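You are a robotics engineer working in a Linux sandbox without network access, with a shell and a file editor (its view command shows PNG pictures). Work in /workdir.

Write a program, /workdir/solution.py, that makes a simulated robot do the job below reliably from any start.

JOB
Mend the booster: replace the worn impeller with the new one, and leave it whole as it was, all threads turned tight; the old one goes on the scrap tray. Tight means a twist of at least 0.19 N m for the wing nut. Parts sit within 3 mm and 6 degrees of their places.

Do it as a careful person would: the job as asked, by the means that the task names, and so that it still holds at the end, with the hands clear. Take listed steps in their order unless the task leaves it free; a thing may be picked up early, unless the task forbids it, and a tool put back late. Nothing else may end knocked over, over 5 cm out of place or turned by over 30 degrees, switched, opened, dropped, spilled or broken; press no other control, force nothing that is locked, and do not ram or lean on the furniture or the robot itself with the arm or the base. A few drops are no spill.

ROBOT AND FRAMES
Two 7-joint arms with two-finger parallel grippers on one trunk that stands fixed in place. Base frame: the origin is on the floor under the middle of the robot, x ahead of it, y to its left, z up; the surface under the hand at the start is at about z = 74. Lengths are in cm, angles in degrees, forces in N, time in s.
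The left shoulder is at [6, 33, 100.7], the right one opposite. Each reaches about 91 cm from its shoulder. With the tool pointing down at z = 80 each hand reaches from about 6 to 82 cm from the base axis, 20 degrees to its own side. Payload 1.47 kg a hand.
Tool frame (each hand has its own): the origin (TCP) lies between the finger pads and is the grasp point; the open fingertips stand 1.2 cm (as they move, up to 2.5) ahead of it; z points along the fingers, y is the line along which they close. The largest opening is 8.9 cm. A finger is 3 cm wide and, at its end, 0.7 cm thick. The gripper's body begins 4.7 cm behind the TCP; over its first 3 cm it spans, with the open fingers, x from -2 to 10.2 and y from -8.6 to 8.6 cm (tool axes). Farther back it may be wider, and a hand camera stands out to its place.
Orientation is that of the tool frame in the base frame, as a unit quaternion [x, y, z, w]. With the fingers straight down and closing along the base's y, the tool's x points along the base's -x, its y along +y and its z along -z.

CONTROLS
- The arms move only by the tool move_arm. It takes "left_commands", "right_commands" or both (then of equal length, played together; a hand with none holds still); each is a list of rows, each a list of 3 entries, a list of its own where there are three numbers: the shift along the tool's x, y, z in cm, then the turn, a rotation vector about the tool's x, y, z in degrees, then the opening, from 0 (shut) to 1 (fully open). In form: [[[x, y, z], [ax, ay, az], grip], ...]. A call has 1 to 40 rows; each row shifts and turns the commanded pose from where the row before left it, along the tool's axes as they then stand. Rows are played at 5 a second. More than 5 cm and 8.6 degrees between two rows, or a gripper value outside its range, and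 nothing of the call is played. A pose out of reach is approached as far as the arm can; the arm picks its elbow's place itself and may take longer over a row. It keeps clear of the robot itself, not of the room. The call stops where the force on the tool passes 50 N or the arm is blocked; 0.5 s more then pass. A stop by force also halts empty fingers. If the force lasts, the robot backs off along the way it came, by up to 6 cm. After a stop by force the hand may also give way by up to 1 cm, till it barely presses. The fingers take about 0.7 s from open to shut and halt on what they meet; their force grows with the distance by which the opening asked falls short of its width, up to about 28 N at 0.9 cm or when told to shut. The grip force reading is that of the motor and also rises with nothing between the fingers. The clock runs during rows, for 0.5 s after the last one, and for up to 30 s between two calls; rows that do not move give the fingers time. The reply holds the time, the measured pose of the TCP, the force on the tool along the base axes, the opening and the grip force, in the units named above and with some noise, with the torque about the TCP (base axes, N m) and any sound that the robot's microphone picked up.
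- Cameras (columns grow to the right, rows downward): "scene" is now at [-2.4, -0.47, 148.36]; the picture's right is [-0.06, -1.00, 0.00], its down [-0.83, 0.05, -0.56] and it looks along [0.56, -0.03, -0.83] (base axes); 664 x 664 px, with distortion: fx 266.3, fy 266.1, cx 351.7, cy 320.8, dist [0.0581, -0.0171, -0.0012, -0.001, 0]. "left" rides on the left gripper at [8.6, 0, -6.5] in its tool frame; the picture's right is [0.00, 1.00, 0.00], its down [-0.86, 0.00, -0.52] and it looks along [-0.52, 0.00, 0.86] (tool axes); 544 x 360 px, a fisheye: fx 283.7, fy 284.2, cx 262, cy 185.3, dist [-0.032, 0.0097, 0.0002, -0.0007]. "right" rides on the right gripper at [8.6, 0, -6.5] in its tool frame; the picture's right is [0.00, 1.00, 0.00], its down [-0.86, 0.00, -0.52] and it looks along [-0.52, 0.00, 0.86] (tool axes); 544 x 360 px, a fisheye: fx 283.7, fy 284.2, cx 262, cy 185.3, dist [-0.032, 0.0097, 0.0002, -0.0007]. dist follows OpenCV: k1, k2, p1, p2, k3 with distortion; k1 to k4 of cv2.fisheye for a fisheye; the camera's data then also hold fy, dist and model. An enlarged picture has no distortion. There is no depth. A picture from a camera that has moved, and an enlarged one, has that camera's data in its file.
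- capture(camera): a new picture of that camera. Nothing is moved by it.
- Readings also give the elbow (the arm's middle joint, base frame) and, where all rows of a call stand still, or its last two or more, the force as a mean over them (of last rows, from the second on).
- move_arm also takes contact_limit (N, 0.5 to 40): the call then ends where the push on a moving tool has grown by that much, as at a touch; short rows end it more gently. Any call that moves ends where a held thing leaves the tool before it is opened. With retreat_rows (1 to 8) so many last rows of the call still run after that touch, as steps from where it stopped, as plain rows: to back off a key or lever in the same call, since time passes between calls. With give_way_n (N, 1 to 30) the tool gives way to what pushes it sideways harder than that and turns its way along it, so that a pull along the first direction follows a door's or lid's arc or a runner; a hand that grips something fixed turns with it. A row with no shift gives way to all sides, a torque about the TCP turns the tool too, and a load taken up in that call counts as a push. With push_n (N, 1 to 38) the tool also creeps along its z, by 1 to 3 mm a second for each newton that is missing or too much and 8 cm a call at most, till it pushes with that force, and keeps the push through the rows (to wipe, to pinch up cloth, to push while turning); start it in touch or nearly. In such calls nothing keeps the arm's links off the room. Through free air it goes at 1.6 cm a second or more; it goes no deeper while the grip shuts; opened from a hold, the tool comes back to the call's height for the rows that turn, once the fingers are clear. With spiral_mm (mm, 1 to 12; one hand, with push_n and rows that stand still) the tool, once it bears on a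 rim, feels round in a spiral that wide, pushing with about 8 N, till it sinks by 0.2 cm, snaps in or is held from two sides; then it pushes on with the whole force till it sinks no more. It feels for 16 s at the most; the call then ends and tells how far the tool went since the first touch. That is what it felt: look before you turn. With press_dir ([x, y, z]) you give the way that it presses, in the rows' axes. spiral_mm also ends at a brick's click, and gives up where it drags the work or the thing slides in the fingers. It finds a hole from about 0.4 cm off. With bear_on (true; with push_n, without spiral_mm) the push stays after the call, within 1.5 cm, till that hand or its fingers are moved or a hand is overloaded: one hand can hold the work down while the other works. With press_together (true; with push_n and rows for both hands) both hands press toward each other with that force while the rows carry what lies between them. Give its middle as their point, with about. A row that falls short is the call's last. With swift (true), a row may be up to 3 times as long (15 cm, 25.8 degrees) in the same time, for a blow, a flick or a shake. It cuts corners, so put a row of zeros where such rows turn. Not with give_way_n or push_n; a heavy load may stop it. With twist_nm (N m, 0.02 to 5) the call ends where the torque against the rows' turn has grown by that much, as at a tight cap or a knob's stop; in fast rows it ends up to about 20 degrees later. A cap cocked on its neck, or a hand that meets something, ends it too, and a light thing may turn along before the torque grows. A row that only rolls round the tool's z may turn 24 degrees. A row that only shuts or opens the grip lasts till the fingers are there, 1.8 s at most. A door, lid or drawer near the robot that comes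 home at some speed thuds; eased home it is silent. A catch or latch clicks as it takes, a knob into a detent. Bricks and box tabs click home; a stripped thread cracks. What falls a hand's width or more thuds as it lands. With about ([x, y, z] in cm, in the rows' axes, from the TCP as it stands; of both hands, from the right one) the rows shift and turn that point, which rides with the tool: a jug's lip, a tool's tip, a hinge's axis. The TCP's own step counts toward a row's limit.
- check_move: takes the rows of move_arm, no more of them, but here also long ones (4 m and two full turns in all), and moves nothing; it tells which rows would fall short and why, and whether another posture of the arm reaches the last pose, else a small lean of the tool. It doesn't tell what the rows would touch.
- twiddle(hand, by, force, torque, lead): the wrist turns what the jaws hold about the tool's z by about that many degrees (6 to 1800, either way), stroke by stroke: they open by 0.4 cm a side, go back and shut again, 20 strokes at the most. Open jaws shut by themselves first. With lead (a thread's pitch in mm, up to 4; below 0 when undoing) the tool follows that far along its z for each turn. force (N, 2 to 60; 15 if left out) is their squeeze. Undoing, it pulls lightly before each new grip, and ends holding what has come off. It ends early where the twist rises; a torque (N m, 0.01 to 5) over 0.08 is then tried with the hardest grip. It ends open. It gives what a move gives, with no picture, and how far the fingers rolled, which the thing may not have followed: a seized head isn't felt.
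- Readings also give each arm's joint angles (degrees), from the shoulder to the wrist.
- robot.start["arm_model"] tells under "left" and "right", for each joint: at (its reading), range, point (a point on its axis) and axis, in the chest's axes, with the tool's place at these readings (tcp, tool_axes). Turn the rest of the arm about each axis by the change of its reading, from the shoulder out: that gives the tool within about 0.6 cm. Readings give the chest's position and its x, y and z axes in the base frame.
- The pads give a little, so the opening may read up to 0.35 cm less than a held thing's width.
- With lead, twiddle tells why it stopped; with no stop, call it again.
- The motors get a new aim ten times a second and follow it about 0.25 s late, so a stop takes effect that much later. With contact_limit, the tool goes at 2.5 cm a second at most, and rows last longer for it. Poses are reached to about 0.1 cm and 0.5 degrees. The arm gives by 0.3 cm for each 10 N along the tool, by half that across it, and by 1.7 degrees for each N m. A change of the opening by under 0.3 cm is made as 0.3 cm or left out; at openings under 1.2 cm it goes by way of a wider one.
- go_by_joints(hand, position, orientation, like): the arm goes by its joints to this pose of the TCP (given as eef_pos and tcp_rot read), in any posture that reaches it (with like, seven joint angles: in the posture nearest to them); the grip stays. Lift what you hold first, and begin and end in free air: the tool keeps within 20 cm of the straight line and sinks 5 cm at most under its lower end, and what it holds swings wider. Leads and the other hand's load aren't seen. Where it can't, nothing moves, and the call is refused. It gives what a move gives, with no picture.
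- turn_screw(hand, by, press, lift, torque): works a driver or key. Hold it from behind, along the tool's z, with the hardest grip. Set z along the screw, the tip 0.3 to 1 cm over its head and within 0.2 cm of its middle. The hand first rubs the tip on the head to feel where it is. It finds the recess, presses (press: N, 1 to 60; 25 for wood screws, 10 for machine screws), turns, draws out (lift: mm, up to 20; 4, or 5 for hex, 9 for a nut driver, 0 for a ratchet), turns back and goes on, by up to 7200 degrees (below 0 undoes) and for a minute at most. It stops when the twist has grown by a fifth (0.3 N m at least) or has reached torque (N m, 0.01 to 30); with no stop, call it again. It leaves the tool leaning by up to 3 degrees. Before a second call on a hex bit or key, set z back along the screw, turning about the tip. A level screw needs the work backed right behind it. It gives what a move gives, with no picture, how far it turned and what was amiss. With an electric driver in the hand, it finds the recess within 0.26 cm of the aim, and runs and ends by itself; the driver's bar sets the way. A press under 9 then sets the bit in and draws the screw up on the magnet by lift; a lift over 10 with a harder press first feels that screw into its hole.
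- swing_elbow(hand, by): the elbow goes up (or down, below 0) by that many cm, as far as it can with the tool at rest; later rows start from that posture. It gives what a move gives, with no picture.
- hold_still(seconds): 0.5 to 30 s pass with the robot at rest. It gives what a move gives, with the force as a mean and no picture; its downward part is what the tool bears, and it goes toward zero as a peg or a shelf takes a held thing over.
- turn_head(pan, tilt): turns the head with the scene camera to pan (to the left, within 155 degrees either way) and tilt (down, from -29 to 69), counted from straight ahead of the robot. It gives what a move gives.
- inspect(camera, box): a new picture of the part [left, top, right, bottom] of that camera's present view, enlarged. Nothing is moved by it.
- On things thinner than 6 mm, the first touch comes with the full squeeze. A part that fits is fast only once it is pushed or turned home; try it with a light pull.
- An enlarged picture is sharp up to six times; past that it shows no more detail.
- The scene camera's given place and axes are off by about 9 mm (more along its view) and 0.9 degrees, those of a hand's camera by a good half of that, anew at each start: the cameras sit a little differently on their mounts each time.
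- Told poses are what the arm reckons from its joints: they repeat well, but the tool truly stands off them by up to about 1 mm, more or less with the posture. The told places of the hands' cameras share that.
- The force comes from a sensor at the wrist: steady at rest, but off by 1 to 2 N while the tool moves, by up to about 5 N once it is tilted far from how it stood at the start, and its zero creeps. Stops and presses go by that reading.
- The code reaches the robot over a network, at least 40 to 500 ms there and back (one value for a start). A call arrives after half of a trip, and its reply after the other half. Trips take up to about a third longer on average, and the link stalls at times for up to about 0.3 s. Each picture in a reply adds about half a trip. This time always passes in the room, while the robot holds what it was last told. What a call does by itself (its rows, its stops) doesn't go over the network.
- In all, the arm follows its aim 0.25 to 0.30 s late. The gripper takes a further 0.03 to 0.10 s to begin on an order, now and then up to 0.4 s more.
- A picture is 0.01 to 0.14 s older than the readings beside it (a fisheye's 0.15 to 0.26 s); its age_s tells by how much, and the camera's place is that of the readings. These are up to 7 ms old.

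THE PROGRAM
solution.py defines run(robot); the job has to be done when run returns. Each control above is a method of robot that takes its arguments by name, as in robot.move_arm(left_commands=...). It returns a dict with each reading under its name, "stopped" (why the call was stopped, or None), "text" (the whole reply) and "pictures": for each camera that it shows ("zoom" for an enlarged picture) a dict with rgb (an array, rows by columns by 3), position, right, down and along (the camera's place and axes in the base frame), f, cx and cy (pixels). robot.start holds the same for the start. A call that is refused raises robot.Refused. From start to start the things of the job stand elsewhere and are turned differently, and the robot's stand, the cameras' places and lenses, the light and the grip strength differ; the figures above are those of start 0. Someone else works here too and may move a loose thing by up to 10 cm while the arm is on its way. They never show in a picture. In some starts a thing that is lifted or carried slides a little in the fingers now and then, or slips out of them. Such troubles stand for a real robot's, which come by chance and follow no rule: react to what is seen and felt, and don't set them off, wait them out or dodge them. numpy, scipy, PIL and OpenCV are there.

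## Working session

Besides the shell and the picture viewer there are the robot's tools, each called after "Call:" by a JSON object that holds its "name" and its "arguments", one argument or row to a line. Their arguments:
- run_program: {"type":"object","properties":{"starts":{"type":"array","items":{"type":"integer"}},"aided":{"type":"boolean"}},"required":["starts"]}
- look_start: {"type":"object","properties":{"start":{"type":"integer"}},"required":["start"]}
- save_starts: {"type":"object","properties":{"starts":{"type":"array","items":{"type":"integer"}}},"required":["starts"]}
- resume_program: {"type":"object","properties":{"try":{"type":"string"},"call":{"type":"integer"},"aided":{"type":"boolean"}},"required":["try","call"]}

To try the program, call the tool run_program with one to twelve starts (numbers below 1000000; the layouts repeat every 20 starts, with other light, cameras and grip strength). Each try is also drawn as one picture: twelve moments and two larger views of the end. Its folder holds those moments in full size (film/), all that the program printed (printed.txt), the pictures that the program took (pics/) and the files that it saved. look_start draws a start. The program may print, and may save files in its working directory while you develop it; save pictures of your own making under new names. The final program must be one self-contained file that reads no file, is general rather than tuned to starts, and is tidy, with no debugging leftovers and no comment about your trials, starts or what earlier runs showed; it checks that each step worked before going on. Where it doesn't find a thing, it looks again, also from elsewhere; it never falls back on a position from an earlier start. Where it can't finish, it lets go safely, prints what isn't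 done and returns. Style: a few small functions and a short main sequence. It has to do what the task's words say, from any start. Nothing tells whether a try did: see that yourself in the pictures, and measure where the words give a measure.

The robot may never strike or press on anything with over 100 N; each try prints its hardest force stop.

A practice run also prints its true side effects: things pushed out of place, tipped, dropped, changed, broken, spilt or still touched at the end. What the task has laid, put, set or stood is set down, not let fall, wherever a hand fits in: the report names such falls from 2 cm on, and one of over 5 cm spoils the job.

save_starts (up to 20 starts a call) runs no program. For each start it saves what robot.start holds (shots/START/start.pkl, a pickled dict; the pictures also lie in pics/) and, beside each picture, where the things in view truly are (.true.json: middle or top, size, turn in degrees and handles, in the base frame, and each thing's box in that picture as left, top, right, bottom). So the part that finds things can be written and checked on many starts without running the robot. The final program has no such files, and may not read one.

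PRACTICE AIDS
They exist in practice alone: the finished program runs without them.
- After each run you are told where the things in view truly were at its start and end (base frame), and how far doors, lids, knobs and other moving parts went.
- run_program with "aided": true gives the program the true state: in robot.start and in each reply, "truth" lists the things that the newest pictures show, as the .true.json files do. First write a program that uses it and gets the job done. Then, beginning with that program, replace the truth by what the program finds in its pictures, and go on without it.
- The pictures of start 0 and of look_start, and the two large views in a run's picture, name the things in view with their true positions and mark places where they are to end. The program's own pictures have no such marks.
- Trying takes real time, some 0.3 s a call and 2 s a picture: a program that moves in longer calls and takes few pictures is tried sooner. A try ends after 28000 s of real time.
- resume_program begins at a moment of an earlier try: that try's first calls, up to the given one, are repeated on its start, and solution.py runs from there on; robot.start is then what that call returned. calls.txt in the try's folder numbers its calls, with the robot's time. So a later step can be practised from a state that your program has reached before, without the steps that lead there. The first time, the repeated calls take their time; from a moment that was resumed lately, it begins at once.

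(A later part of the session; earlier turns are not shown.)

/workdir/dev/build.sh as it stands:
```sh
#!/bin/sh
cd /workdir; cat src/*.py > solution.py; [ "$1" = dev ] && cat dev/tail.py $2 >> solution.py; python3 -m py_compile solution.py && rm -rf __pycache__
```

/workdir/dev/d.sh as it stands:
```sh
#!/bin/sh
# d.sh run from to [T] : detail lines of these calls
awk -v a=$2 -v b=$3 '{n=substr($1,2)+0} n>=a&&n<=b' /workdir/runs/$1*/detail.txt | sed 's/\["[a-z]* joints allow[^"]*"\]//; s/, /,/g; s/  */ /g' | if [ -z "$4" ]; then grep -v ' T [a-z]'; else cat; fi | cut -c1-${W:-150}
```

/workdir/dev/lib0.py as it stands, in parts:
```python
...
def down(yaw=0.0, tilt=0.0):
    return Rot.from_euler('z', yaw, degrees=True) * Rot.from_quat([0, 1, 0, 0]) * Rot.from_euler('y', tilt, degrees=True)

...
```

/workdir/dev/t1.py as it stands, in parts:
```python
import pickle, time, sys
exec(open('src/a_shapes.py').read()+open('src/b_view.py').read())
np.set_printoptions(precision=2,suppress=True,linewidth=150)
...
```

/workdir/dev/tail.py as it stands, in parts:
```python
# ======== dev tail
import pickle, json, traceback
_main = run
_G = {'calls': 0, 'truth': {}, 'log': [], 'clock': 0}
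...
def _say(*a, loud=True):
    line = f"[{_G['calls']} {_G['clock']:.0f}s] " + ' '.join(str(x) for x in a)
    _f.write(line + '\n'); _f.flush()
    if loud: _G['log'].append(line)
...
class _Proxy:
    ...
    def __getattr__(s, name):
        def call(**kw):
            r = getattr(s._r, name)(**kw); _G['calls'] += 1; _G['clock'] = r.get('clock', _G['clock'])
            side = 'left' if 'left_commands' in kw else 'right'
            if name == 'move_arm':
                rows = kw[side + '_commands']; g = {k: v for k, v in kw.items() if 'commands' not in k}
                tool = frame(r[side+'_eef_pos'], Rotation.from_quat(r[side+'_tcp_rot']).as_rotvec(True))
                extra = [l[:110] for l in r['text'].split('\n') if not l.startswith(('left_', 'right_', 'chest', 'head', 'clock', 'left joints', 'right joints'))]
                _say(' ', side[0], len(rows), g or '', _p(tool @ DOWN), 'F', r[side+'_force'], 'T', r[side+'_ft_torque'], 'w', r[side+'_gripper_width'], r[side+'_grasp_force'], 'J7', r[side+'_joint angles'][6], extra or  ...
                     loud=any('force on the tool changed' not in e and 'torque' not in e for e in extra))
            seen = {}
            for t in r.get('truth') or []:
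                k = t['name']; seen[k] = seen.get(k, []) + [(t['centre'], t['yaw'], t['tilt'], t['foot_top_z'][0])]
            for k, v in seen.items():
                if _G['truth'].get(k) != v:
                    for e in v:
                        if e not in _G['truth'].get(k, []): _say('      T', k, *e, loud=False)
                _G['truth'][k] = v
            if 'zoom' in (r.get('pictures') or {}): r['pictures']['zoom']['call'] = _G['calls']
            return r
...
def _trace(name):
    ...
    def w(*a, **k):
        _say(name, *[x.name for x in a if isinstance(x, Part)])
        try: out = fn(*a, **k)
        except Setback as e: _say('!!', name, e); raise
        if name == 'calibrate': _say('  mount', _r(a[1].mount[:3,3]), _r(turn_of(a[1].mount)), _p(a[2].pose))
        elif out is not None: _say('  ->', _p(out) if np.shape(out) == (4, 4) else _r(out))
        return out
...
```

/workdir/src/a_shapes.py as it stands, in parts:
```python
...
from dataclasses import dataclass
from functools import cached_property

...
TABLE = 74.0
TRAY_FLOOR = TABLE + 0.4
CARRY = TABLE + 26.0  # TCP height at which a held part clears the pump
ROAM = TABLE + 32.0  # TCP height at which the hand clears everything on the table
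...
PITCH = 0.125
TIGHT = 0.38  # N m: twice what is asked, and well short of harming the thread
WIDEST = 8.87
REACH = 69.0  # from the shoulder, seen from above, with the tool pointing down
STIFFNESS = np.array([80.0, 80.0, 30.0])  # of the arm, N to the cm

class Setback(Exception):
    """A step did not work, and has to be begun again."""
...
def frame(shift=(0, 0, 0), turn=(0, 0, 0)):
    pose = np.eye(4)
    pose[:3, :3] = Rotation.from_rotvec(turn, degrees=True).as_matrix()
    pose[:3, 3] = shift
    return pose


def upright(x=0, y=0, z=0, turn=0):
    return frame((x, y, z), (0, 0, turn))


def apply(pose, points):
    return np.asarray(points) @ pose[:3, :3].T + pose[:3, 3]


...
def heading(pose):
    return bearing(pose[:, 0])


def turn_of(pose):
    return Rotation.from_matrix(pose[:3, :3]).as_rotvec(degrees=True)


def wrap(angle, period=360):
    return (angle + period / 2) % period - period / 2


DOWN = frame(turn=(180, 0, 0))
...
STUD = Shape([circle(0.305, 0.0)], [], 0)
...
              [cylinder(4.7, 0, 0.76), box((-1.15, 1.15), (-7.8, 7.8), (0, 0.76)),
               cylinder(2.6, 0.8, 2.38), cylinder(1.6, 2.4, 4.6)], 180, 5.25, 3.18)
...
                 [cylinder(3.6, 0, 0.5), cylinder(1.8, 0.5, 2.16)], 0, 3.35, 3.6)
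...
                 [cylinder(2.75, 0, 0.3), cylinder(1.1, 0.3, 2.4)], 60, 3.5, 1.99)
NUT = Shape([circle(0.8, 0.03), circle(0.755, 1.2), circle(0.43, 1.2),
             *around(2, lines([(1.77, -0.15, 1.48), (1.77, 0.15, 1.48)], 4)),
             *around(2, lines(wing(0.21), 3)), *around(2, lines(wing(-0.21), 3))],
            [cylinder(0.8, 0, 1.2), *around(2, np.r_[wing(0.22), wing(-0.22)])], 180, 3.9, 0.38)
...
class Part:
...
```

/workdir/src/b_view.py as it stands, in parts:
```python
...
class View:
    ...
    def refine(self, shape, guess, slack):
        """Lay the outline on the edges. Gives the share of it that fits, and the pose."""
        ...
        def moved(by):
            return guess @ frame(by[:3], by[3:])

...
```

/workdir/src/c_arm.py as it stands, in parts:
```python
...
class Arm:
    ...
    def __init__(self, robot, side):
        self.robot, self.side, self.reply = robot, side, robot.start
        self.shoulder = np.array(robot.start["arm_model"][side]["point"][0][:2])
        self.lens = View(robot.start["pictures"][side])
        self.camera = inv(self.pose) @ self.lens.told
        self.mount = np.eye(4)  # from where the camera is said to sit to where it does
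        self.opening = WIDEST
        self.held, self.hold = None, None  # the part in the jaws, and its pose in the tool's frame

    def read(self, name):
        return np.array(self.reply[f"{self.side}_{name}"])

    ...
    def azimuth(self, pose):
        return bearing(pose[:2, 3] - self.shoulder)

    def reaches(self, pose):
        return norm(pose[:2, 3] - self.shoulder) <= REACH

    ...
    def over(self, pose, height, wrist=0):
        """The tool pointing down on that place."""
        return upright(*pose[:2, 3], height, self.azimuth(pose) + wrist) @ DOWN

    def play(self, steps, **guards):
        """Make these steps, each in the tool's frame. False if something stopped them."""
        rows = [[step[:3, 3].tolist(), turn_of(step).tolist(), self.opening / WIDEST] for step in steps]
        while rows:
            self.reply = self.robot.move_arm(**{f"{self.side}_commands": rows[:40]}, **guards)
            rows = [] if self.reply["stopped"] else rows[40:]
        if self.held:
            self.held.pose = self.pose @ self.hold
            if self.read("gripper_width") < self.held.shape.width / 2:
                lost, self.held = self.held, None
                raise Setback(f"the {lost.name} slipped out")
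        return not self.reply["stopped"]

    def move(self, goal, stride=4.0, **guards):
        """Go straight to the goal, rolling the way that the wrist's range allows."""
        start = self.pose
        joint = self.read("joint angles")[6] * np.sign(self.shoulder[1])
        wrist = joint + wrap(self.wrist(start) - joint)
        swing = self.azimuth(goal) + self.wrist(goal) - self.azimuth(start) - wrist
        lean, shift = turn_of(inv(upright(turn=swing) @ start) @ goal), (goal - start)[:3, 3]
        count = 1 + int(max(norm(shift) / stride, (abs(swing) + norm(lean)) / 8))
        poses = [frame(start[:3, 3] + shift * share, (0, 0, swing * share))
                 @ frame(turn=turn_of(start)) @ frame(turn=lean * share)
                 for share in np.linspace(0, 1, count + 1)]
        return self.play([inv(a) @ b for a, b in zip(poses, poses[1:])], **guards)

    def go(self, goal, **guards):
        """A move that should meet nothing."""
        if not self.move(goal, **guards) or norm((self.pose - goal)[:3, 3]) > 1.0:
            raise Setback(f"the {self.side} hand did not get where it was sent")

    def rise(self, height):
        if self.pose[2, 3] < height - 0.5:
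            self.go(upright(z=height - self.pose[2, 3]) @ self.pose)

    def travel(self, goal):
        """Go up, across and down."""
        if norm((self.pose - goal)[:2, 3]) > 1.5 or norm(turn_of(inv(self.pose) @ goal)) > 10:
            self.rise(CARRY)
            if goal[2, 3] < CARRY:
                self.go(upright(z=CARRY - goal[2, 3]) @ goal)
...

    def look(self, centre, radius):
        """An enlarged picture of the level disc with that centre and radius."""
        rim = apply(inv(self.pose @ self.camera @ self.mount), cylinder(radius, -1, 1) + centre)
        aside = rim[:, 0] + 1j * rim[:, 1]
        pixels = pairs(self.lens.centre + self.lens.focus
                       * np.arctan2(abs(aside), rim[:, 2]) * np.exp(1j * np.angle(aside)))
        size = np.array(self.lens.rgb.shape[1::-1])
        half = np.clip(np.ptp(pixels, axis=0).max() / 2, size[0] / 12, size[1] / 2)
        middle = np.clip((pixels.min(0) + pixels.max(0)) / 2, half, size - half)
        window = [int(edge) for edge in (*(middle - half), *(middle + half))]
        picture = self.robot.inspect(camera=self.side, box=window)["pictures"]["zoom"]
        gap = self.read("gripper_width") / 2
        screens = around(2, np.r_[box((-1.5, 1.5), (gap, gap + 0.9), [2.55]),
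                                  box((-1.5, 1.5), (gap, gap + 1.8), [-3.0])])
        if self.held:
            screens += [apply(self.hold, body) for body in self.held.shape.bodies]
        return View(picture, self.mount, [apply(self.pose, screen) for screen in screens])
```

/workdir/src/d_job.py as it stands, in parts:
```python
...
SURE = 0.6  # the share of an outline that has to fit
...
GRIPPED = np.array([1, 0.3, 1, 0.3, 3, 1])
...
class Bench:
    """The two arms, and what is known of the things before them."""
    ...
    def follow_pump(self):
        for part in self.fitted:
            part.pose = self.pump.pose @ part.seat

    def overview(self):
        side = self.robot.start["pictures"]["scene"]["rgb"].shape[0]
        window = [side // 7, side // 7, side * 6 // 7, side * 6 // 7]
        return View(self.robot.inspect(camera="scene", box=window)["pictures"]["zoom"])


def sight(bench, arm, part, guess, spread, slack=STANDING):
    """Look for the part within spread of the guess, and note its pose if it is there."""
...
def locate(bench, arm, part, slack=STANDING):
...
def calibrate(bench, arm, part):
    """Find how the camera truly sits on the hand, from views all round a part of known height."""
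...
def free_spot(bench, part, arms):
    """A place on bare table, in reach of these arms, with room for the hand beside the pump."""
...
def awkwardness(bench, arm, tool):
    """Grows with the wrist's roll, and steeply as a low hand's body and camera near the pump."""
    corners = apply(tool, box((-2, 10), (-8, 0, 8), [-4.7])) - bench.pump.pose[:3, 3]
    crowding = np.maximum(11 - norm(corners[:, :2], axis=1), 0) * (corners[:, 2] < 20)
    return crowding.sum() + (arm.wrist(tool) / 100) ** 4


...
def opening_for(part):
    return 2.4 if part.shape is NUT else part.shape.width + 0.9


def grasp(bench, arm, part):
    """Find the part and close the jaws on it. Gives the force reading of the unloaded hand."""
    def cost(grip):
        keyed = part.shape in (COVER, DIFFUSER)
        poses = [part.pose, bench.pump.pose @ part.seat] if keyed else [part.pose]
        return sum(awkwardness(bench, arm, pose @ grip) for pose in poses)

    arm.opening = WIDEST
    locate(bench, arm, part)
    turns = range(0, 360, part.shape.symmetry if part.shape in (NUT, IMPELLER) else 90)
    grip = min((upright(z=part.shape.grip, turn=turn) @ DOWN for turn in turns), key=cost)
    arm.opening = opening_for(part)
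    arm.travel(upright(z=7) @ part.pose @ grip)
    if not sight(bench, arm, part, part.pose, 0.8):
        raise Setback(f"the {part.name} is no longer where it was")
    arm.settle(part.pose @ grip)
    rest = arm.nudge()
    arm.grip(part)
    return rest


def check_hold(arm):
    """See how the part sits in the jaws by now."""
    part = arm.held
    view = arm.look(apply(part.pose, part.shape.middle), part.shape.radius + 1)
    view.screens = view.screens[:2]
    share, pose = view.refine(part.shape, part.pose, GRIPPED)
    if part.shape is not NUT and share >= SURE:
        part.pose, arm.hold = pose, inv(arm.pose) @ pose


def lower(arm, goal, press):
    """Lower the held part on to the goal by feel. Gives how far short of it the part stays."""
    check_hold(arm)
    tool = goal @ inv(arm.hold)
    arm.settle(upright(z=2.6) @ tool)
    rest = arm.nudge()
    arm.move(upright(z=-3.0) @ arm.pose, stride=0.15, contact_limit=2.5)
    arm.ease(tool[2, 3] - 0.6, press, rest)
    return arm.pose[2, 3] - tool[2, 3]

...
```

```bash
cd /workdir
python3 - <<'E'
s=open('src/c_arm.py').read()
a=s.index('    def play(self'); b=s.index('    def look(self')
s=s[:a]+'''    def play(self, steps, **guards):
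        """Make these steps, each in the tool's frame. False if something stopped them."""
        rows = [[step[:3, 3].tolist(), turn_of(step).tolist(), self.opening / WIDEST] for step in steps]
        while rows:
            self.reply = self.robot.move_arm(**{f"{self.side}_commands": rows[:40]}, **guards)
            rows = [] if self.reply["stopped"] else rows[40:]
        self.aim = self.pose if self.reply["stopped"] else reduce(np.matmul, steps, self.aim)
        if self.held:
            self.held.pose = self.pose @ self.hold
            gone = "left the tool" in (self.reply["stopped"] or "")
            if gone or self.read("gripper_width") < self.held.shape.width / 2:
                lost, self.held = self.held, None
                raise Setback(f"the {lost.name} slipped out")
        return not self.reply["stopped"]

    def reckon(self):
        """An unloaded arm at rest stands where it is aimed, but for a little friction."""
        miss = inv(self.aim) @ self.pose
        trust = 1.0 if norm(miss[:3, 3]) > 0.2 or norm(turn_of(miss)) > 1.5 else 0.35
        self.aim = self.aim @ frame(trust * miss[:3, 3], trust * turn_of(miss))

    def steps(self, start, goal, stride):
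        """A straight way that rolls round the side which the wrist's range allows."""
        joint = self.read("joint angles")[6] * np.sign(self.shoulder[1])
        wrist = joint + wrap(self.wrist(start) - joint) if start is self.aim else self.wrist(start)
        swing = self.azimuth(goal) + self.wrist(goal) - self.azimuth(start) - wrist
        lean, shift = turn_of(inv(upright(turn=swing) @ start) @ goal), (goal - start)[:3, 3]
        count = 1 + int(max(norm(shift) / stride, np.hypot(swing, norm(lean)) / 8.3))
        poses = [upright(*(start[:3, 3] + shift * share), swing * share)
                 @ frame(turn=turn_of(start)) @ frame(turn=lean * share)
                 for share in np.linspace(0, 1, count + 1)]
        return [inv(a) @ b for a, b in zip(poses, poses[1:])]

    def go(self, *goals, stride=4.5, **guards):
        """Pass through these poses, meeting nothing, and come to rest."""
        legs = [self.steps(start, goal, stride) for start, goal in zip((self.aim, *goals), goals)]
        free = self.play(sum(legs, []) + [frame()] * 2, **guards)
        self.reckon()
        if not free or norm((self.pose - goals[-1])[:3, 3]) > 1.0:
            raise Setback(f"the {self.side} hand did not get where it was sent")

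    def raised(self, pose, height):
        return upright(z=max(height - pose[2, 3], 0)) @ pose

    def travel(self, goal):
        """Go up, across and down."""
        near = norm((self.aim - goal)[:2, 3]) < 1.5 and norm(turn_of(inv(self.aim) @ goal)) < 10
        corners = [self.raised(pose, CARRY) for pose in (self.aim, goal) if pose[2, 3] < CARRY]
        self.go(*([] if near else corners), goal)

    def rolls(self, turn, lead=0.0):
        """Steps about the tool's own axis, anticlockwise from above, that rise by lead a turn."""
        count = 1 + int(abs(turn) / 23.5)
        return [upright(z=-lead * turn / 360 / count, turn=-turn / count)] * count

    def release(self, opening, then=()):
        self.opening, self.held = min(opening, WIDEST), None
        self.play([frame(), *then, frame()])
        self.reckon()

    def grip(self, part):
        self.rest, self.opening = self.read("force"), 0.0
        self.play([frame()])
        if abs(self.read("gripper_width") - part.shape.width) > 0.2:
            raise Setback(f"the jaws missed the {part.name}")
        self.held, self.hold = part, inv(self.pose) @ part.pose

    @property
    def push(self):
        return self.read("force") - self.rest

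    def ease(self, by, most):
        """Creep up or down, giving way sideways. False, and unloaded, if the force reaches most."""
        start, way = self.pose, np.sign(by)
        for _ in range(60):
            gone = self.pose[2, 3] - start[2, 3]
            if way * gone >= abs(by):
                return True
            if -way * self.push[2] > most:
                break
            shift = [*(0.6 * GIVE * self.push[:2]), way * (0.18 + 0.3 * max(gone, 0))]
            self.play([frame(shift @ start[:3, :3], 0.3 * turn_of(inv(self.pose) @ start))])
        self.play(self.steps(self.aim, self.pose, 0.5))
        return False

'''+s[b:]
s=s.replace("        self.opening = WIDEST\n","        self.aim, self.opening = self.pose, WIDEST  # what the arm and the jaws were last told\n        self.rest = self.read(\"force\")  # what the force reads while nothing is touched\n")
open('src/c_arm.py','w').write(s)
s=open('src/a_shapes.py').read()
s=s.replace("STIFFNESS = np.array([80.0, 80.0, 30.0])  # of the arm, N to the cm","GIVE = 0.03  # cm by which the arm yields sideways to a newton").replace("import cached_property","import cached_property, reduce")
open('src/a_shapes.py','w').write(s)
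s=open('src/b_view.py').read()
s=s.replace("return guess @ frame(by[:3], by[3:])","return guess @ frame(by[:3], by[3:] * [1, 1, shape.symmetry > 0])")
open('src/b_view.py','w').write(s)

s=open('src/d_job.py').read()
a=s.index('def grasp(')
s=s[:a]+'''def grasp(bench, arm, part):
    """Find the part and close the jaws on it."""
    def cost(grip):
        keyed = part.shape in (COVER, DIFFUSER)
        poses = [part.pose, bench.pump.pose @ part.seat] if keyed else [part.pose]
        return sum(awkwardness(bench, arm, pose @ grip) for pose in poses)

    arm.opening = WIDEST
    locate(bench, arm, part)
    turns = range(0, 360, part.shape.symmetry if part.shape in (NUT, IMPELLER) else 90)
    grip = min((upright(z=part.shape.grip, turn=turn) @ DOWN for turn in turns), key=cost)
    arm.opening = opening_for(part)
    arm.travel(upright(z=6) @ part.pose @ grip)
    if not sight(bench, arm, part, part.pose, 0.8):
        raise Setback(f"the {part.name} is no longer where it was")
    arm.go(part.pose @ grip, stride=0.5, contact_limit=6)
    arm.grip(part)


def check_hold(arm):
    """See how the part sits in the jaws by now."""
    part = arm.held
    view = arm.look(apply(part.pose, part.shape.middle), part.shape.radius + 1)
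    view.screens = view.screens[:2]
    share, pose = view.refine(part.shape, part.pose, GRIPPED)
    if part.shape is not NUT and share >= SURE:
        part.pose, arm.hold = pose, inv(arm.pose) @ pose


def lower(arm, goal, clearance, press):
    """Lower the held part on to the goal by feel. Gives how far short of it the part stays."""
    check_hold(arm)
    tool = goal @ inv(arm.hold)
    arm.go(upright(z=clearance + 1) @ tool, upright(z=clearance) @ tool, stride=0.8)
    arm.rest = arm.read("force")
    if not arm.play(arm.steps(arm.aim, upright(z=-0.6) @ tool, 0.15), contact_limit=2.5) and press:
        arm.ease(tool[2, 3] - 0.6 - arm.pose[2, 3], press)
    return arm.pose[2, 3] - tool[2, 3]


def let_go(arm):
    arm.release(opening_for(arm.held), [upright(z=-step) for step in (0.5, 1.5, 2, 2, 0)])


def handiest(bench, arm, goal, step):
    """The goal, turned by whichever multiple of step suits the hand best."""
    return min((goal @ upright(turn=turn) for turn in range(0, 360, step)),
               key=lambda pose: awkwardness(bench, arm, pose @ inv(arm.hold)))


def set_down(bench, arm, spot):
    goal = handiest(bench, arm, spot, 15)
    arm.travel(upright(z=3) @ goal @ inv(arm.hold))
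    if abs(lower(arm, goal, 0.7, 0)) > 0.5:
        raise Setback(f"the {arm.held.name} met something as it was set down")
    let_go(arm)


def regrip(arm, axis, turn):
    """Let go of the nut, roll back and take it again, where the side force says its axis is."""
    nut, axis = arm.held, axis + 0.4 * GIVE * arm.push[:2]
    centred = upright(*axis, nut.pose[2, 3] + NUT.grip, heading(arm.pose)) @ DOWN
    arm.release(4.6, arm.steps(arm.aim, centred, 1) + arm.rolls(turn))
    arm.grip(nut)
    return axis


def unscrew(arm):
    nut, axis = arm.held, arm.held.pose[:2, 3]
    for _ in range(24):
        if not arm.play(arm.rolls(90 - arm.wrist(arm.aim), PITCH), twist_nm=0.7):
            raise Setback(f"the {nut.name} does not turn")
        if nut.pose[2, 3] > TABLE + nut.seat[2, 3] + 0.45 and arm.ease(1.0, 2.2):
            return
        axis = regrip(arm, axis, -180)
    raise Setback(f"the {nut.name} does not come off")


def screw_tight(arm):
    nut, axis, slack = arm.held, arm.held.pose[:2, 3], arm.read("ft_torque")[2]
    for _ in range(24):
        if arm.play(arm.rolls(min(-90 - arm.wrist(arm.aim), 0), PITCH), twist_nm=0.12):
            axis = regrip(arm, axis, 180)
            continue
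        for _ in range(10):
            arm.play(arm.rolls(-4, PITCH))
            if arm.read("ft_torque")[2] - slack >= TIGHT:
                return
    raise Setback(f"the {nut.name} does not come tight")


# ---------------------------------------------------------------------------------------- steps

def survey(bench):
    bench.left.go(bench.left.over(upright(30, 45), ROAM + 8, -60))
    calibrate(bench, bench.right, bench.cover)
    bench.pump.pose = bench.cover.pose @ inv(bench.cover.seat)
    bench.follow_pump()


def lift(bench, arm, part):
    grasp(bench, arm, part)
    if part in bench.fitted:
        if part.shape is NUT:
            unscrew(arm)
        elif not arm.ease(2.2, 40):
            raise Setback(f"the {part.name} does not come out")
        bench.fitted.remove(part)


def take_off(bench, part):
    lift(bench, bench.right, part)
    set_down(bench, bench.right, free_spot(bench, part, [bench.right]))


def scrap(bench, part):
    arm = bench.right
    locate(bench, arm, bench.tray)
    lift(bench, arm, part)
    if not arm.reaches(bench.tray.pose):
        set_down(bench, arm, free_spot(bench, part, [arm, bench.left]))
        arm.travel(arm.over(upright(35, -45), ROAM))
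        arm = bench.left
        calibrate(bench, arm, part)
        lift(bench, arm, part)
    locate(bench, arm, bench.tray)
    set_down(bench, arm, upright(*bench.tray.pose[:2, 3], TRAY_FLOOR))
    locate(bench, arm, part)
    locate(bench, arm, bench.tray)
    bench.left.travel(bench.left.over(upright(30, 45), ROAM + 8, -60))


def put_on(bench, part):
    arm = bench.right
    base = bench.cover if part.shape is NUT else bench.pump
    arm.opening = WIDEST
    locate(bench, arm, base)
    lift(bench, arm, part)
    goal = upright(*base.pose[:2, 3], TABLE, heading(base.pose)) @ part.seat
    if part.shape is NUT:
        goal = handiest(bench, arm, goal @ upright(turn=15), 180)
        base = Part("stud", STUD, "", upright(z=1.1) @ goal)
    elif part.shape is IMPELLER:
        goal = handiest(bench, arm, goal, 60)
    seat = inv(base.pose) @ goal
    arm.travel(upright(z=7) @ goal @ inv(arm.hold) @ frame((-part.shape.width, 0, 0)))
    if not sight(bench, arm, base, base.pose, 0.5):
        raise Setback("the pump is no longer where it was")
    short = lower(arm, base.pose @ seat, 1.6 if part.shape is NUT else 2.6, part.press)
    if short > (0.9 if part.shape is NUT else 0.25):
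        raise Setback(f"the {part.name} does not go home")
    bench.fitted.append(part)
    if part.shape is NUT:
        screw_tight(arm)
    let_go(arm)
    sight(bench, arm, part, part.pose, 0.8)


def recover(bench):
    for arm in (bench.left, bench.right):
        if arm.held and arm.held not in bench.fitted:
            arm.ease(2.2, 40)
            set_down(bench, arm, free_spot(bench, arm.held, [arm]))
        arm.release(max(arm.opening, arm.read("gripper_width") + 0.9))
        arm.go(arm.raised(arm.aim, ROAM))


def run(robot):
    bench = Bench(robot)
    steps = [(survey,),
             *[(take_off, part) for part in (*bench.nuts, bench.cover, bench.diffuser)],
             (scrap, bench.worn),
             *[(put_on, part) for part in (bench.new, bench.diffuser, bench.cover, *bench.nuts)]]
    for step, *parts in steps:
        for _ in range(3):
            try:
                step(bench, *parts)
                break
            except Setback as setback:
                print(setback)
                recover(bench)
                if "slipped" in str(setback) or "nowhere" in str(setback):
                    bench.overview()
                    return
        else:
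            return
    recover(bench)
'''
open('src/d_job.py','w').write(s)
s=open('dev/tail.py').read()
s=s.replace("import pickle, json, traceback","import pickle, json, traceback, os\ndef _wall():\n    open('tick', 'w').close(); return os.stat('tick').st_mtime\n_T0 = _wall()")
s=s.replace("r['pictures']['zoom']['call'] = _G['calls']","r['pictures']['zoom']['call'] = _G['pics'] = _G.get('pics', -1) + 1")
s=s.replace("_say(name, *[x.name for x in a if isinstance(x, Part)])","_say(name, *[x.name for x in a if isinstance(x, Part)], f'wall {_wall()-_T0:.0f}')")
open('dev/tail.py','w').write(s)
E
grep -n "def locate" -A8 src/d_job.py
```

```text
61:def locate(bench, arm, part, slack=STANDING):
62-    for guess in guesses(bench, part):
63-        if norm(guess[:2, 3] - arm.shoulder) < REACH + 12:
64-            arm.travel(arm.over(guess, ROAM) @ frame((0 if arm.reaches(guess) else -12, 0, 0)))
65-            if sight(bench, arm, part, guess, 10.5, slack):
66-                return
67-    raise Setback(f"the {part.name} is nowhere to be seen")
68-
69-
```

```bash
cd /workdir && wc -l src/*.py dev/*.py dev/*.sh
```

```text
  156 src/a_shapes.py
  153 src/b_view.py
  140 src/c_arm.py
  315 src/d_job.py
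   27 dev/c1.py
   16 dev/e1.py
   14 dev/e10.py
   19 dev/e2.py
   10 dev/e3.py
   28 dev/e4.py
   23 dev/e5.py
   23 dev/e6.py
   23 dev/e7.py
   29 dev/e8.py
   12 dev/e9.py
   24 dev/g1.py
   41 dev/g2.py
    5 dev/lg.py
   99 dev/lib0.py
   14 dev/mont.py
   23 dev/t1.py
   14 dev/t2.py
   15 dev/t3.py
   74 dev/tail.py
   34 dev/v0.py
    2 dev/build.sh
    3 dev/d.sh
 1336 total
```

```bash
cd /workdir && cat src/a_shapes.py src/b_view.py
```

```text
"""Mend the booster pump: take it apart, swap the worn impeller for the new one, rebuild it.

Lengths are in cm and angles in degrees. A pose is a 4 x 4 matrix in the base frame. A part's own
frame lies in the middle of its underside, with z up its axis. Pixels are complex numbers.
"""
from dataclasses import dataclass
from functools import cached_property, reduce

import cv2
import numpy as np
from numpy.linalg import inv, norm
from scipy import ndimage
from scipy.optimize import least_squares
from scipy.spatial import ConvexHull, cKDTree
from scipy.spatial.transform import Rotation

TABLE = 74.0
TRAY_FLOOR = TABLE + 0.4
CARRY = TABLE + 26.0  # TCP height at which a held part clears the pump
ROAM = TABLE + 32.0  # TCP height at which the hand clears everything on the table
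STUD_SPACING = 6.6  # from the pump's axis
PITCH = 0.125
TIGHT = 0.38  # N m: twice what is asked, and well short of harming the thread
WIDEST = 8.87
REACH = 69.0  # from the shoulder, seen from above, with the tool pointing down
GIVE = 0.03  # cm by which the arm yields sideways to a newton


class Setback(Exception):
    """A step did not work, and has to be begun again."""


# ---------------------------------------------------------------------------------------- poses

def frame(shift=(0, 0, 0), turn=(0, 0, 0)):
    pose = np.eye(4)
    pose[:3, :3] = Rotation.from_rotvec(turn, degrees=True).as_matrix()
    pose[:3, 3] = shift
    return pose


def upright(x=0, y=0, z=0, turn=0):
    return frame((x, y, z), (0, 0, turn))


def apply(pose, points):
    return np.asarray(points) @ pose[:3, :3].T + pose[:3, 3]


def bearing(vector):
    return np.degrees(np.arctan2(vector[1], vector[0]))


def heading(pose):
    return bearing(pose[:, 0])


def turn_of(pose):
    return Rotation.from_matrix(pose[:3, :3]).as_rotvec(degrees=True)


def wrap(angle, period=360):
    return (angle + period / 2) % period - period / 2


DOWN = frame(turn=(180, 0, 0))


# --------------------------------------------------------------------------------------- shapes
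# An outline is an array of tiny strokes, each of two points, that lie along a part's edges.
# A body is a cloud of points that stands for its convex hull.

def circle(radius, z, y=0.0):
    count = int(20 + 8 * radius)
    angle = 2 * np.pi * np.arange(count)[:, None] / count + [0, 0.001]
    return np.dstack([radius * np.cos(angle), y + radius * np.sin(angle), 0 * angle + z])


def lines(corners, count=5):
    share = (np.arange(count)[:, None, None] + [[0.5], [0.501]]) / count
    return np.concatenate([(1 - share) * a + share * b for a, b in zip(corners, corners[1:])])


def around(times, points):
    return [apply(upright(turn=360 * k / times), points) for k in range(times)]


def hexagon(flats, z):
    return np.concatenate(around(6, lines([(-flats / 4, flats / 2, z), (flats / 4, flats / 2, z)])))


def flange(z):
    rim = circle(4.7, z)
    lug = lines([(1.15, 4.8, z), (1.15, 7.8, z), (-1.15, 7.8, z), (-1.15, 4.8, z)])
    return np.concatenate([rim[abs(rim[:, 0, 0]) > 1.4], *around(2, lug)])


def wing(y):
    profile = (0.8, 0.4), (1.27, 0.58), (1.75, 1.48), (1.57, 2.07), (1.12, 2.07), (0.65, 1.3)
    return np.array([(x, y, z) for x, z in profile])


def cylinder(radius, low, high):
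    return np.concatenate([circle(radius, low)[:, 0], circle(radius, high)[:, 0]])


def box(xs, ys, zs):
    return np.stack(np.meshgrid(xs, ys, zs, indexing="ij"), -1).reshape(-1, 3)


@dataclass(eq=False)
class Shape:
    edges: list  # outlines
    bodies: list  # convex solids, which hide the edges behind them
    symmetry: int  # it looks the same after this turn; 0 if it is round
    grip: float = 0.0  # height of the TCP over its underside when it is held
    width: float = 0.0  # what the jaws read then

    @cached_property
    def outline(self):
        return np.concatenate(self.edges)

    @cached_property
    def radius(self):
        return norm(self.outline[..., :2], axis=-1).max()

    @cached_property
    def middle(self):
        return np.array([0, 0, np.median(self.outline[..., 2])])


PUMP = Shape([flange(14.45), circle(3.775, 14.5), *around(2, circle(0.305, 16.4, STUD_SPACING))],
             [], 180)
TRAY = Shape([circle(8.0, 1.2)], [], 0)
STUD = Shape([circle(0.305, 0.0)], [], 0)
COVER = Shape([flange(0.03), flange(0.76), circle(2.57, 2.38), circle(1.55, 4.6), circle(0.89, 4.6)],
              [cylinder(4.7, 0, 0.76), box((-1.15, 1.15), (-7.8, 7.8), (0, 0.76)),
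               cylinder(2.6, 0.8, 2.38), cylinder(1.6, 2.4, 4.6)], 180, 5.25, 3.18)
DIFFUSER = Shape([circle(3.6, 0), circle(3.6, 0.5), circle(1.8, 2.16), circle(1.27, 2.16)],
                 [cylinder(3.6, 0, 0.5), cylinder(1.8, 0.5, 2.16)], 0, 3.35, 3.6)
IMPELLER = Shape([circle(2.75, 0), circle(2.75, 0.3), hexagon(2.0, 2.4), hexagon(0.87, 2.4)],
                 [cylinder(2.75, 0, 0.3), cylinder(1.1, 0.3, 2.4)], 60, 3.5, 1.99)
NUT = Shape([circle(0.8, 0.03), circle(0.755, 1.2), circle(0.43, 1.2),
             *around(2, lines([(1.77, -0.15, 1.48), (1.77, 0.15, 1.48)], 4)),
             *around(2, lines(wing(0.21), 3)), *around(2, lines(wing(-0.21), 3))],
            [cylinder(0.8, 0, 1.2), *around(2, np.r_[wing(0.22), wing(-0.22)])], 180, 3.9, 0.38)


@dataclass(eq=False)
class Part:
    name: str
    shape: Shape
    colour: str
    pose: np.ndarray  # where it was last seen or left
    seat: np.ndarray = None  # its place in the pump's frame
    press: float = 4.0  # N, to get it home there


# --------------------------------------------------------------------------------------- seeing

def pairs(pixels):
    return np.stack([pixels.real, pixels.imag], -1)


def hides(body, points, eye):
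    """Whether the line from each point to the eye runs through the body."""
    faces = ConvexHull(body).equations
    outside, rate = points @ faces[:, :3].T + faces[:, 3] + 0.05, (eye - points) @ faces[:, :3].T
    crossing = -outside / np.where(rate == 0, 1e-9, rate)
    return np.where(rate < 0, crossing, 0).max(1) < np.where(rate < 0, 1, crossing).min(1)


class View:
    """An undistorted picture, and the camera that took it."""

    def __init__(self, picture, mount=np.eye(4), screens=()):
        self.rgb, self.focus = picture["rgb"], picture["f"]
        self.centre = complex(picture["cx"], picture["cy"])
        self.told = np.eye(4)
        self.told[:3] = np.transpose([picture[key] for key in ("right", "down", "along", "position")])
        self.camera = self.told @ mount
        self.screens = list(screens)  # solids that stand in the way

    def project(self, points, camera=None):
        local = apply(inv(self.camera if camera is None else camera), points)
        return self.centre + self.focus * (local[..., 0] + 1j * local[..., 1]) / local[..., 2]

    def scale(self, pose):
        """Pixels to the cm at that place."""
        return self.focus / apply(inv(self.camera), pose[:3, 3])[2]

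    def strokes(self, outline):
        """Where the strokes appear, and their directions, doubled so that the sense is lost."""
        start, end = self.project(outline).T
        return start, np.exp(2j * np.angle(end - start))

    def in_sight(self, shape, pose):
        """The share of the shape's outline that nothing hides."""
        points = apply(pose, shape.outline[:, 0])
        pixels = pairs(self.project(points))
        seen = ((pixels > 3) & (pixels < np.subtract(self.rgb.shape[1::-1], 4))).all(1)
        for body in self.screens + [apply(pose, body) for body in shape.bodies]:
            seen &= ~hides(body, points, self.camera[:3, 3])
        return shape.outline[seen]

    @cached_property
    def edges(self):
        """The doubled direction of the edge at each pixel that lies on one, else zero."""
        soft = cv2.GaussianBlur(np.sqrt(self.rgb.astype(np.float32) + 4), (0, 0), 1.3)
        down, right = np.gradient(soft, axis=(0, 1))
        slope = np.sqrt(((right + 1j * down) ** 2).sum(2))
        slope *= 10 / np.median(abs(slope[slope != 0]))
        thin = cv2.Canny(slope.real.astype(np.int16), slope.imag.astype(np.int16), 25, 50, None, True)
        return (thin > 0) * -np.exp(2j * np.angle(slope))

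    @cached_property
    def edge_tree(self):
        rows, columns = np.nonzero(self.edges)
        return cKDTree(np.c_[columns, rows, 5 * pairs(self.edges[rows, columns])])

    def match(self, outline, reach):
        """For each stroke the nearest edge pixel, and whether it is within reach and in line."""
        pixels, ways = self.strokes(outline)
        tree = self.edge_tree
        found = tree.data[tree.query(np.c_[pairs(pixels), 5 * pairs(ways)])[1]]
        edge, way = found[:, :2] @ [1, 1j], found[:, 2:] @ [0.2, 0.2j]
        return edge, (abs(edge - pixels) < max(reach, 2.0)) & (abs(way - ways) < 0.7)

    def search(self, shape, guess, spread, taken):
        """The likeliest few poses of the shape at the guess's height, within spread of it."""
        step, scale = 0.08, self.scale(guess)
        field = np.pad(ndimage.gaussian_filter(self.edges, max(1.5, step * scale))[1:-1, 1:-1], 1)

        def fit(pose, shifts):
            total = np.zeros(len(shifts))
            outline = apply(pose, shape.outline)
            for point, way in zip(outline[:, 0], self.strokes(outline)[1]):
                pixels = np.rint(pairs(self.project(point + shifts))).astype(int)
                columns, rows = pixels.clip(0, np.subtract(field.shape[::-1], 1)).T
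                total += (field[rows, columns] / way).real
            return total

        grid = np.arange(-spread, spread + step / 2, step)
        shifts = box(grid, grid, [0])
        for pose in taken:
            shifts = shifts[norm(shifts + (guess - pose)[:3, 3], axis=1) > 1.5]
        shifts = shifts[np.argsort(-fit(guess, shifts))[:400]]
        turns = np.arange(0, shape.symmetry or 1, 10 / shape.radius) - shape.symmetry / 2
        poses = [guess @ upright(turn=turn) for turn in turns]
        fits, best = np.array([fit(pose, shifts) for pose in poses]), []
        while len(best) < 4 and fits.max() > 0:
            turn, shift = np.unravel_index(fits.argmax(), fits.shape)
            best.append(frame(shifts[shift]) @ poses[turn])
            fits[:, norm(shifts - shifts[shift], axis=1) < 0.25] = 0
        return best

    def refine(self, shape, guess, slack):
        """Lay the outline on the edges. Gives the share of it that fits, and the pose."""
        scale, change = self.scale(guess), np.zeros(6)

        def moved(by):
            return guess @ frame(by[:3], by[3:] * [1, 1, shape.symmetry > 0])

        for reach in (0.3, 0.2, 0.12, 0.08, 0.05, 0.05):
            outline = self.in_sight(shape, moved(change))
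            edge, good = self.match(apply(moved(change), outline), reach * scale)
            if good.sum() < 8:
                return 0.0, guess

            def misses(by):
                start, end = self.project(apply(moved(by), outline[good])).T
                across = ((edge[good] - start) * np.exp(-1j * np.angle(end - start))).imag
                return np.r_[across, by / slack]

            change = least_squares(misses, change, loss="soft_l1", x_scale="jac", max_nfev=12).x
        good = self.match(apply(moved(change), outline), 0.05 * scale)[1]
        return good.sum() / max(len(good), 0.4 * len(shape.outline)), moved(change)

    def find(self, shape, guess, spread, slack, taken=()):
        fits = [self.refine(shape, pose, slack) for pose in self.search(shape, guess, spread, taken)]
        return max(fits, key=lambda fit: fit[0], default=(0.0, guess))


CELL = 0.25
PLAN = np.dstack(np.mgrid[15:85:CELL, -80:55:CELL])  # the table and its surround, from above


def colour_maps(view, height):
    """Where on the plan each colour lies, judged against the table's own."""
    pixels = pairs(view.project(np.insert(PLAN, 2, height, axis=2))).astype(np.float32)
    rgb = cv2.remap(cv2.GaussianBlur(view.rgb, (0, 0), 1), pixels, None, cv2.INTER_LINEAR)
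    tint = np.log(rgb + 8.0) @ np.transpose([[1, -1, 0], [0, -1, 1], [1 / 3] * 3])
    middle = (abs(PLAN - [47, -8]) < [15, 45]).all(2) & rgb.any(2)
    red, blue, light = np.moveaxis(tint - np.median(tint[middle], axis=0), 2, 0)
    return {"table": (abs(red) < 0.07) & (abs(blue) < 0.1) & (-0.9 < light) & (light < 0.35),
            "red": red > 0.35,
            "blue": (blue > 0.35) & (red < -0.25),
            "brass": (blue < -0.2) & (red < 0.3),
            "green": (red < -0.2) & (blue < 0.15),
            "black": (light < -0.6) & (red > -0.25) & (red < 0.1) & rgb.any(2)}


def blobs(view, part):
    """Poses at which the picture has a patch of the part's colour and size, the clearest first."""
    level, size = part.pose[2, 3], part.shape.radius / CELL
    mask = colour_maps(view, level + part.shape.middle[2])[part.colour] * 1.0
    patch = ndimage.gaussian_filter(mask, size / 2) - ndimage.gaussian_filter(mask, 1.5 * size)
    peaks = (patch == ndimage.maximum_filter(patch, int(3 * size))) & (patch > 0.1)
    return [upright(*xy, level, heading(part.pose)) for xy in PLAN[peaks][np.argsort(-patch[peaks])]]
```

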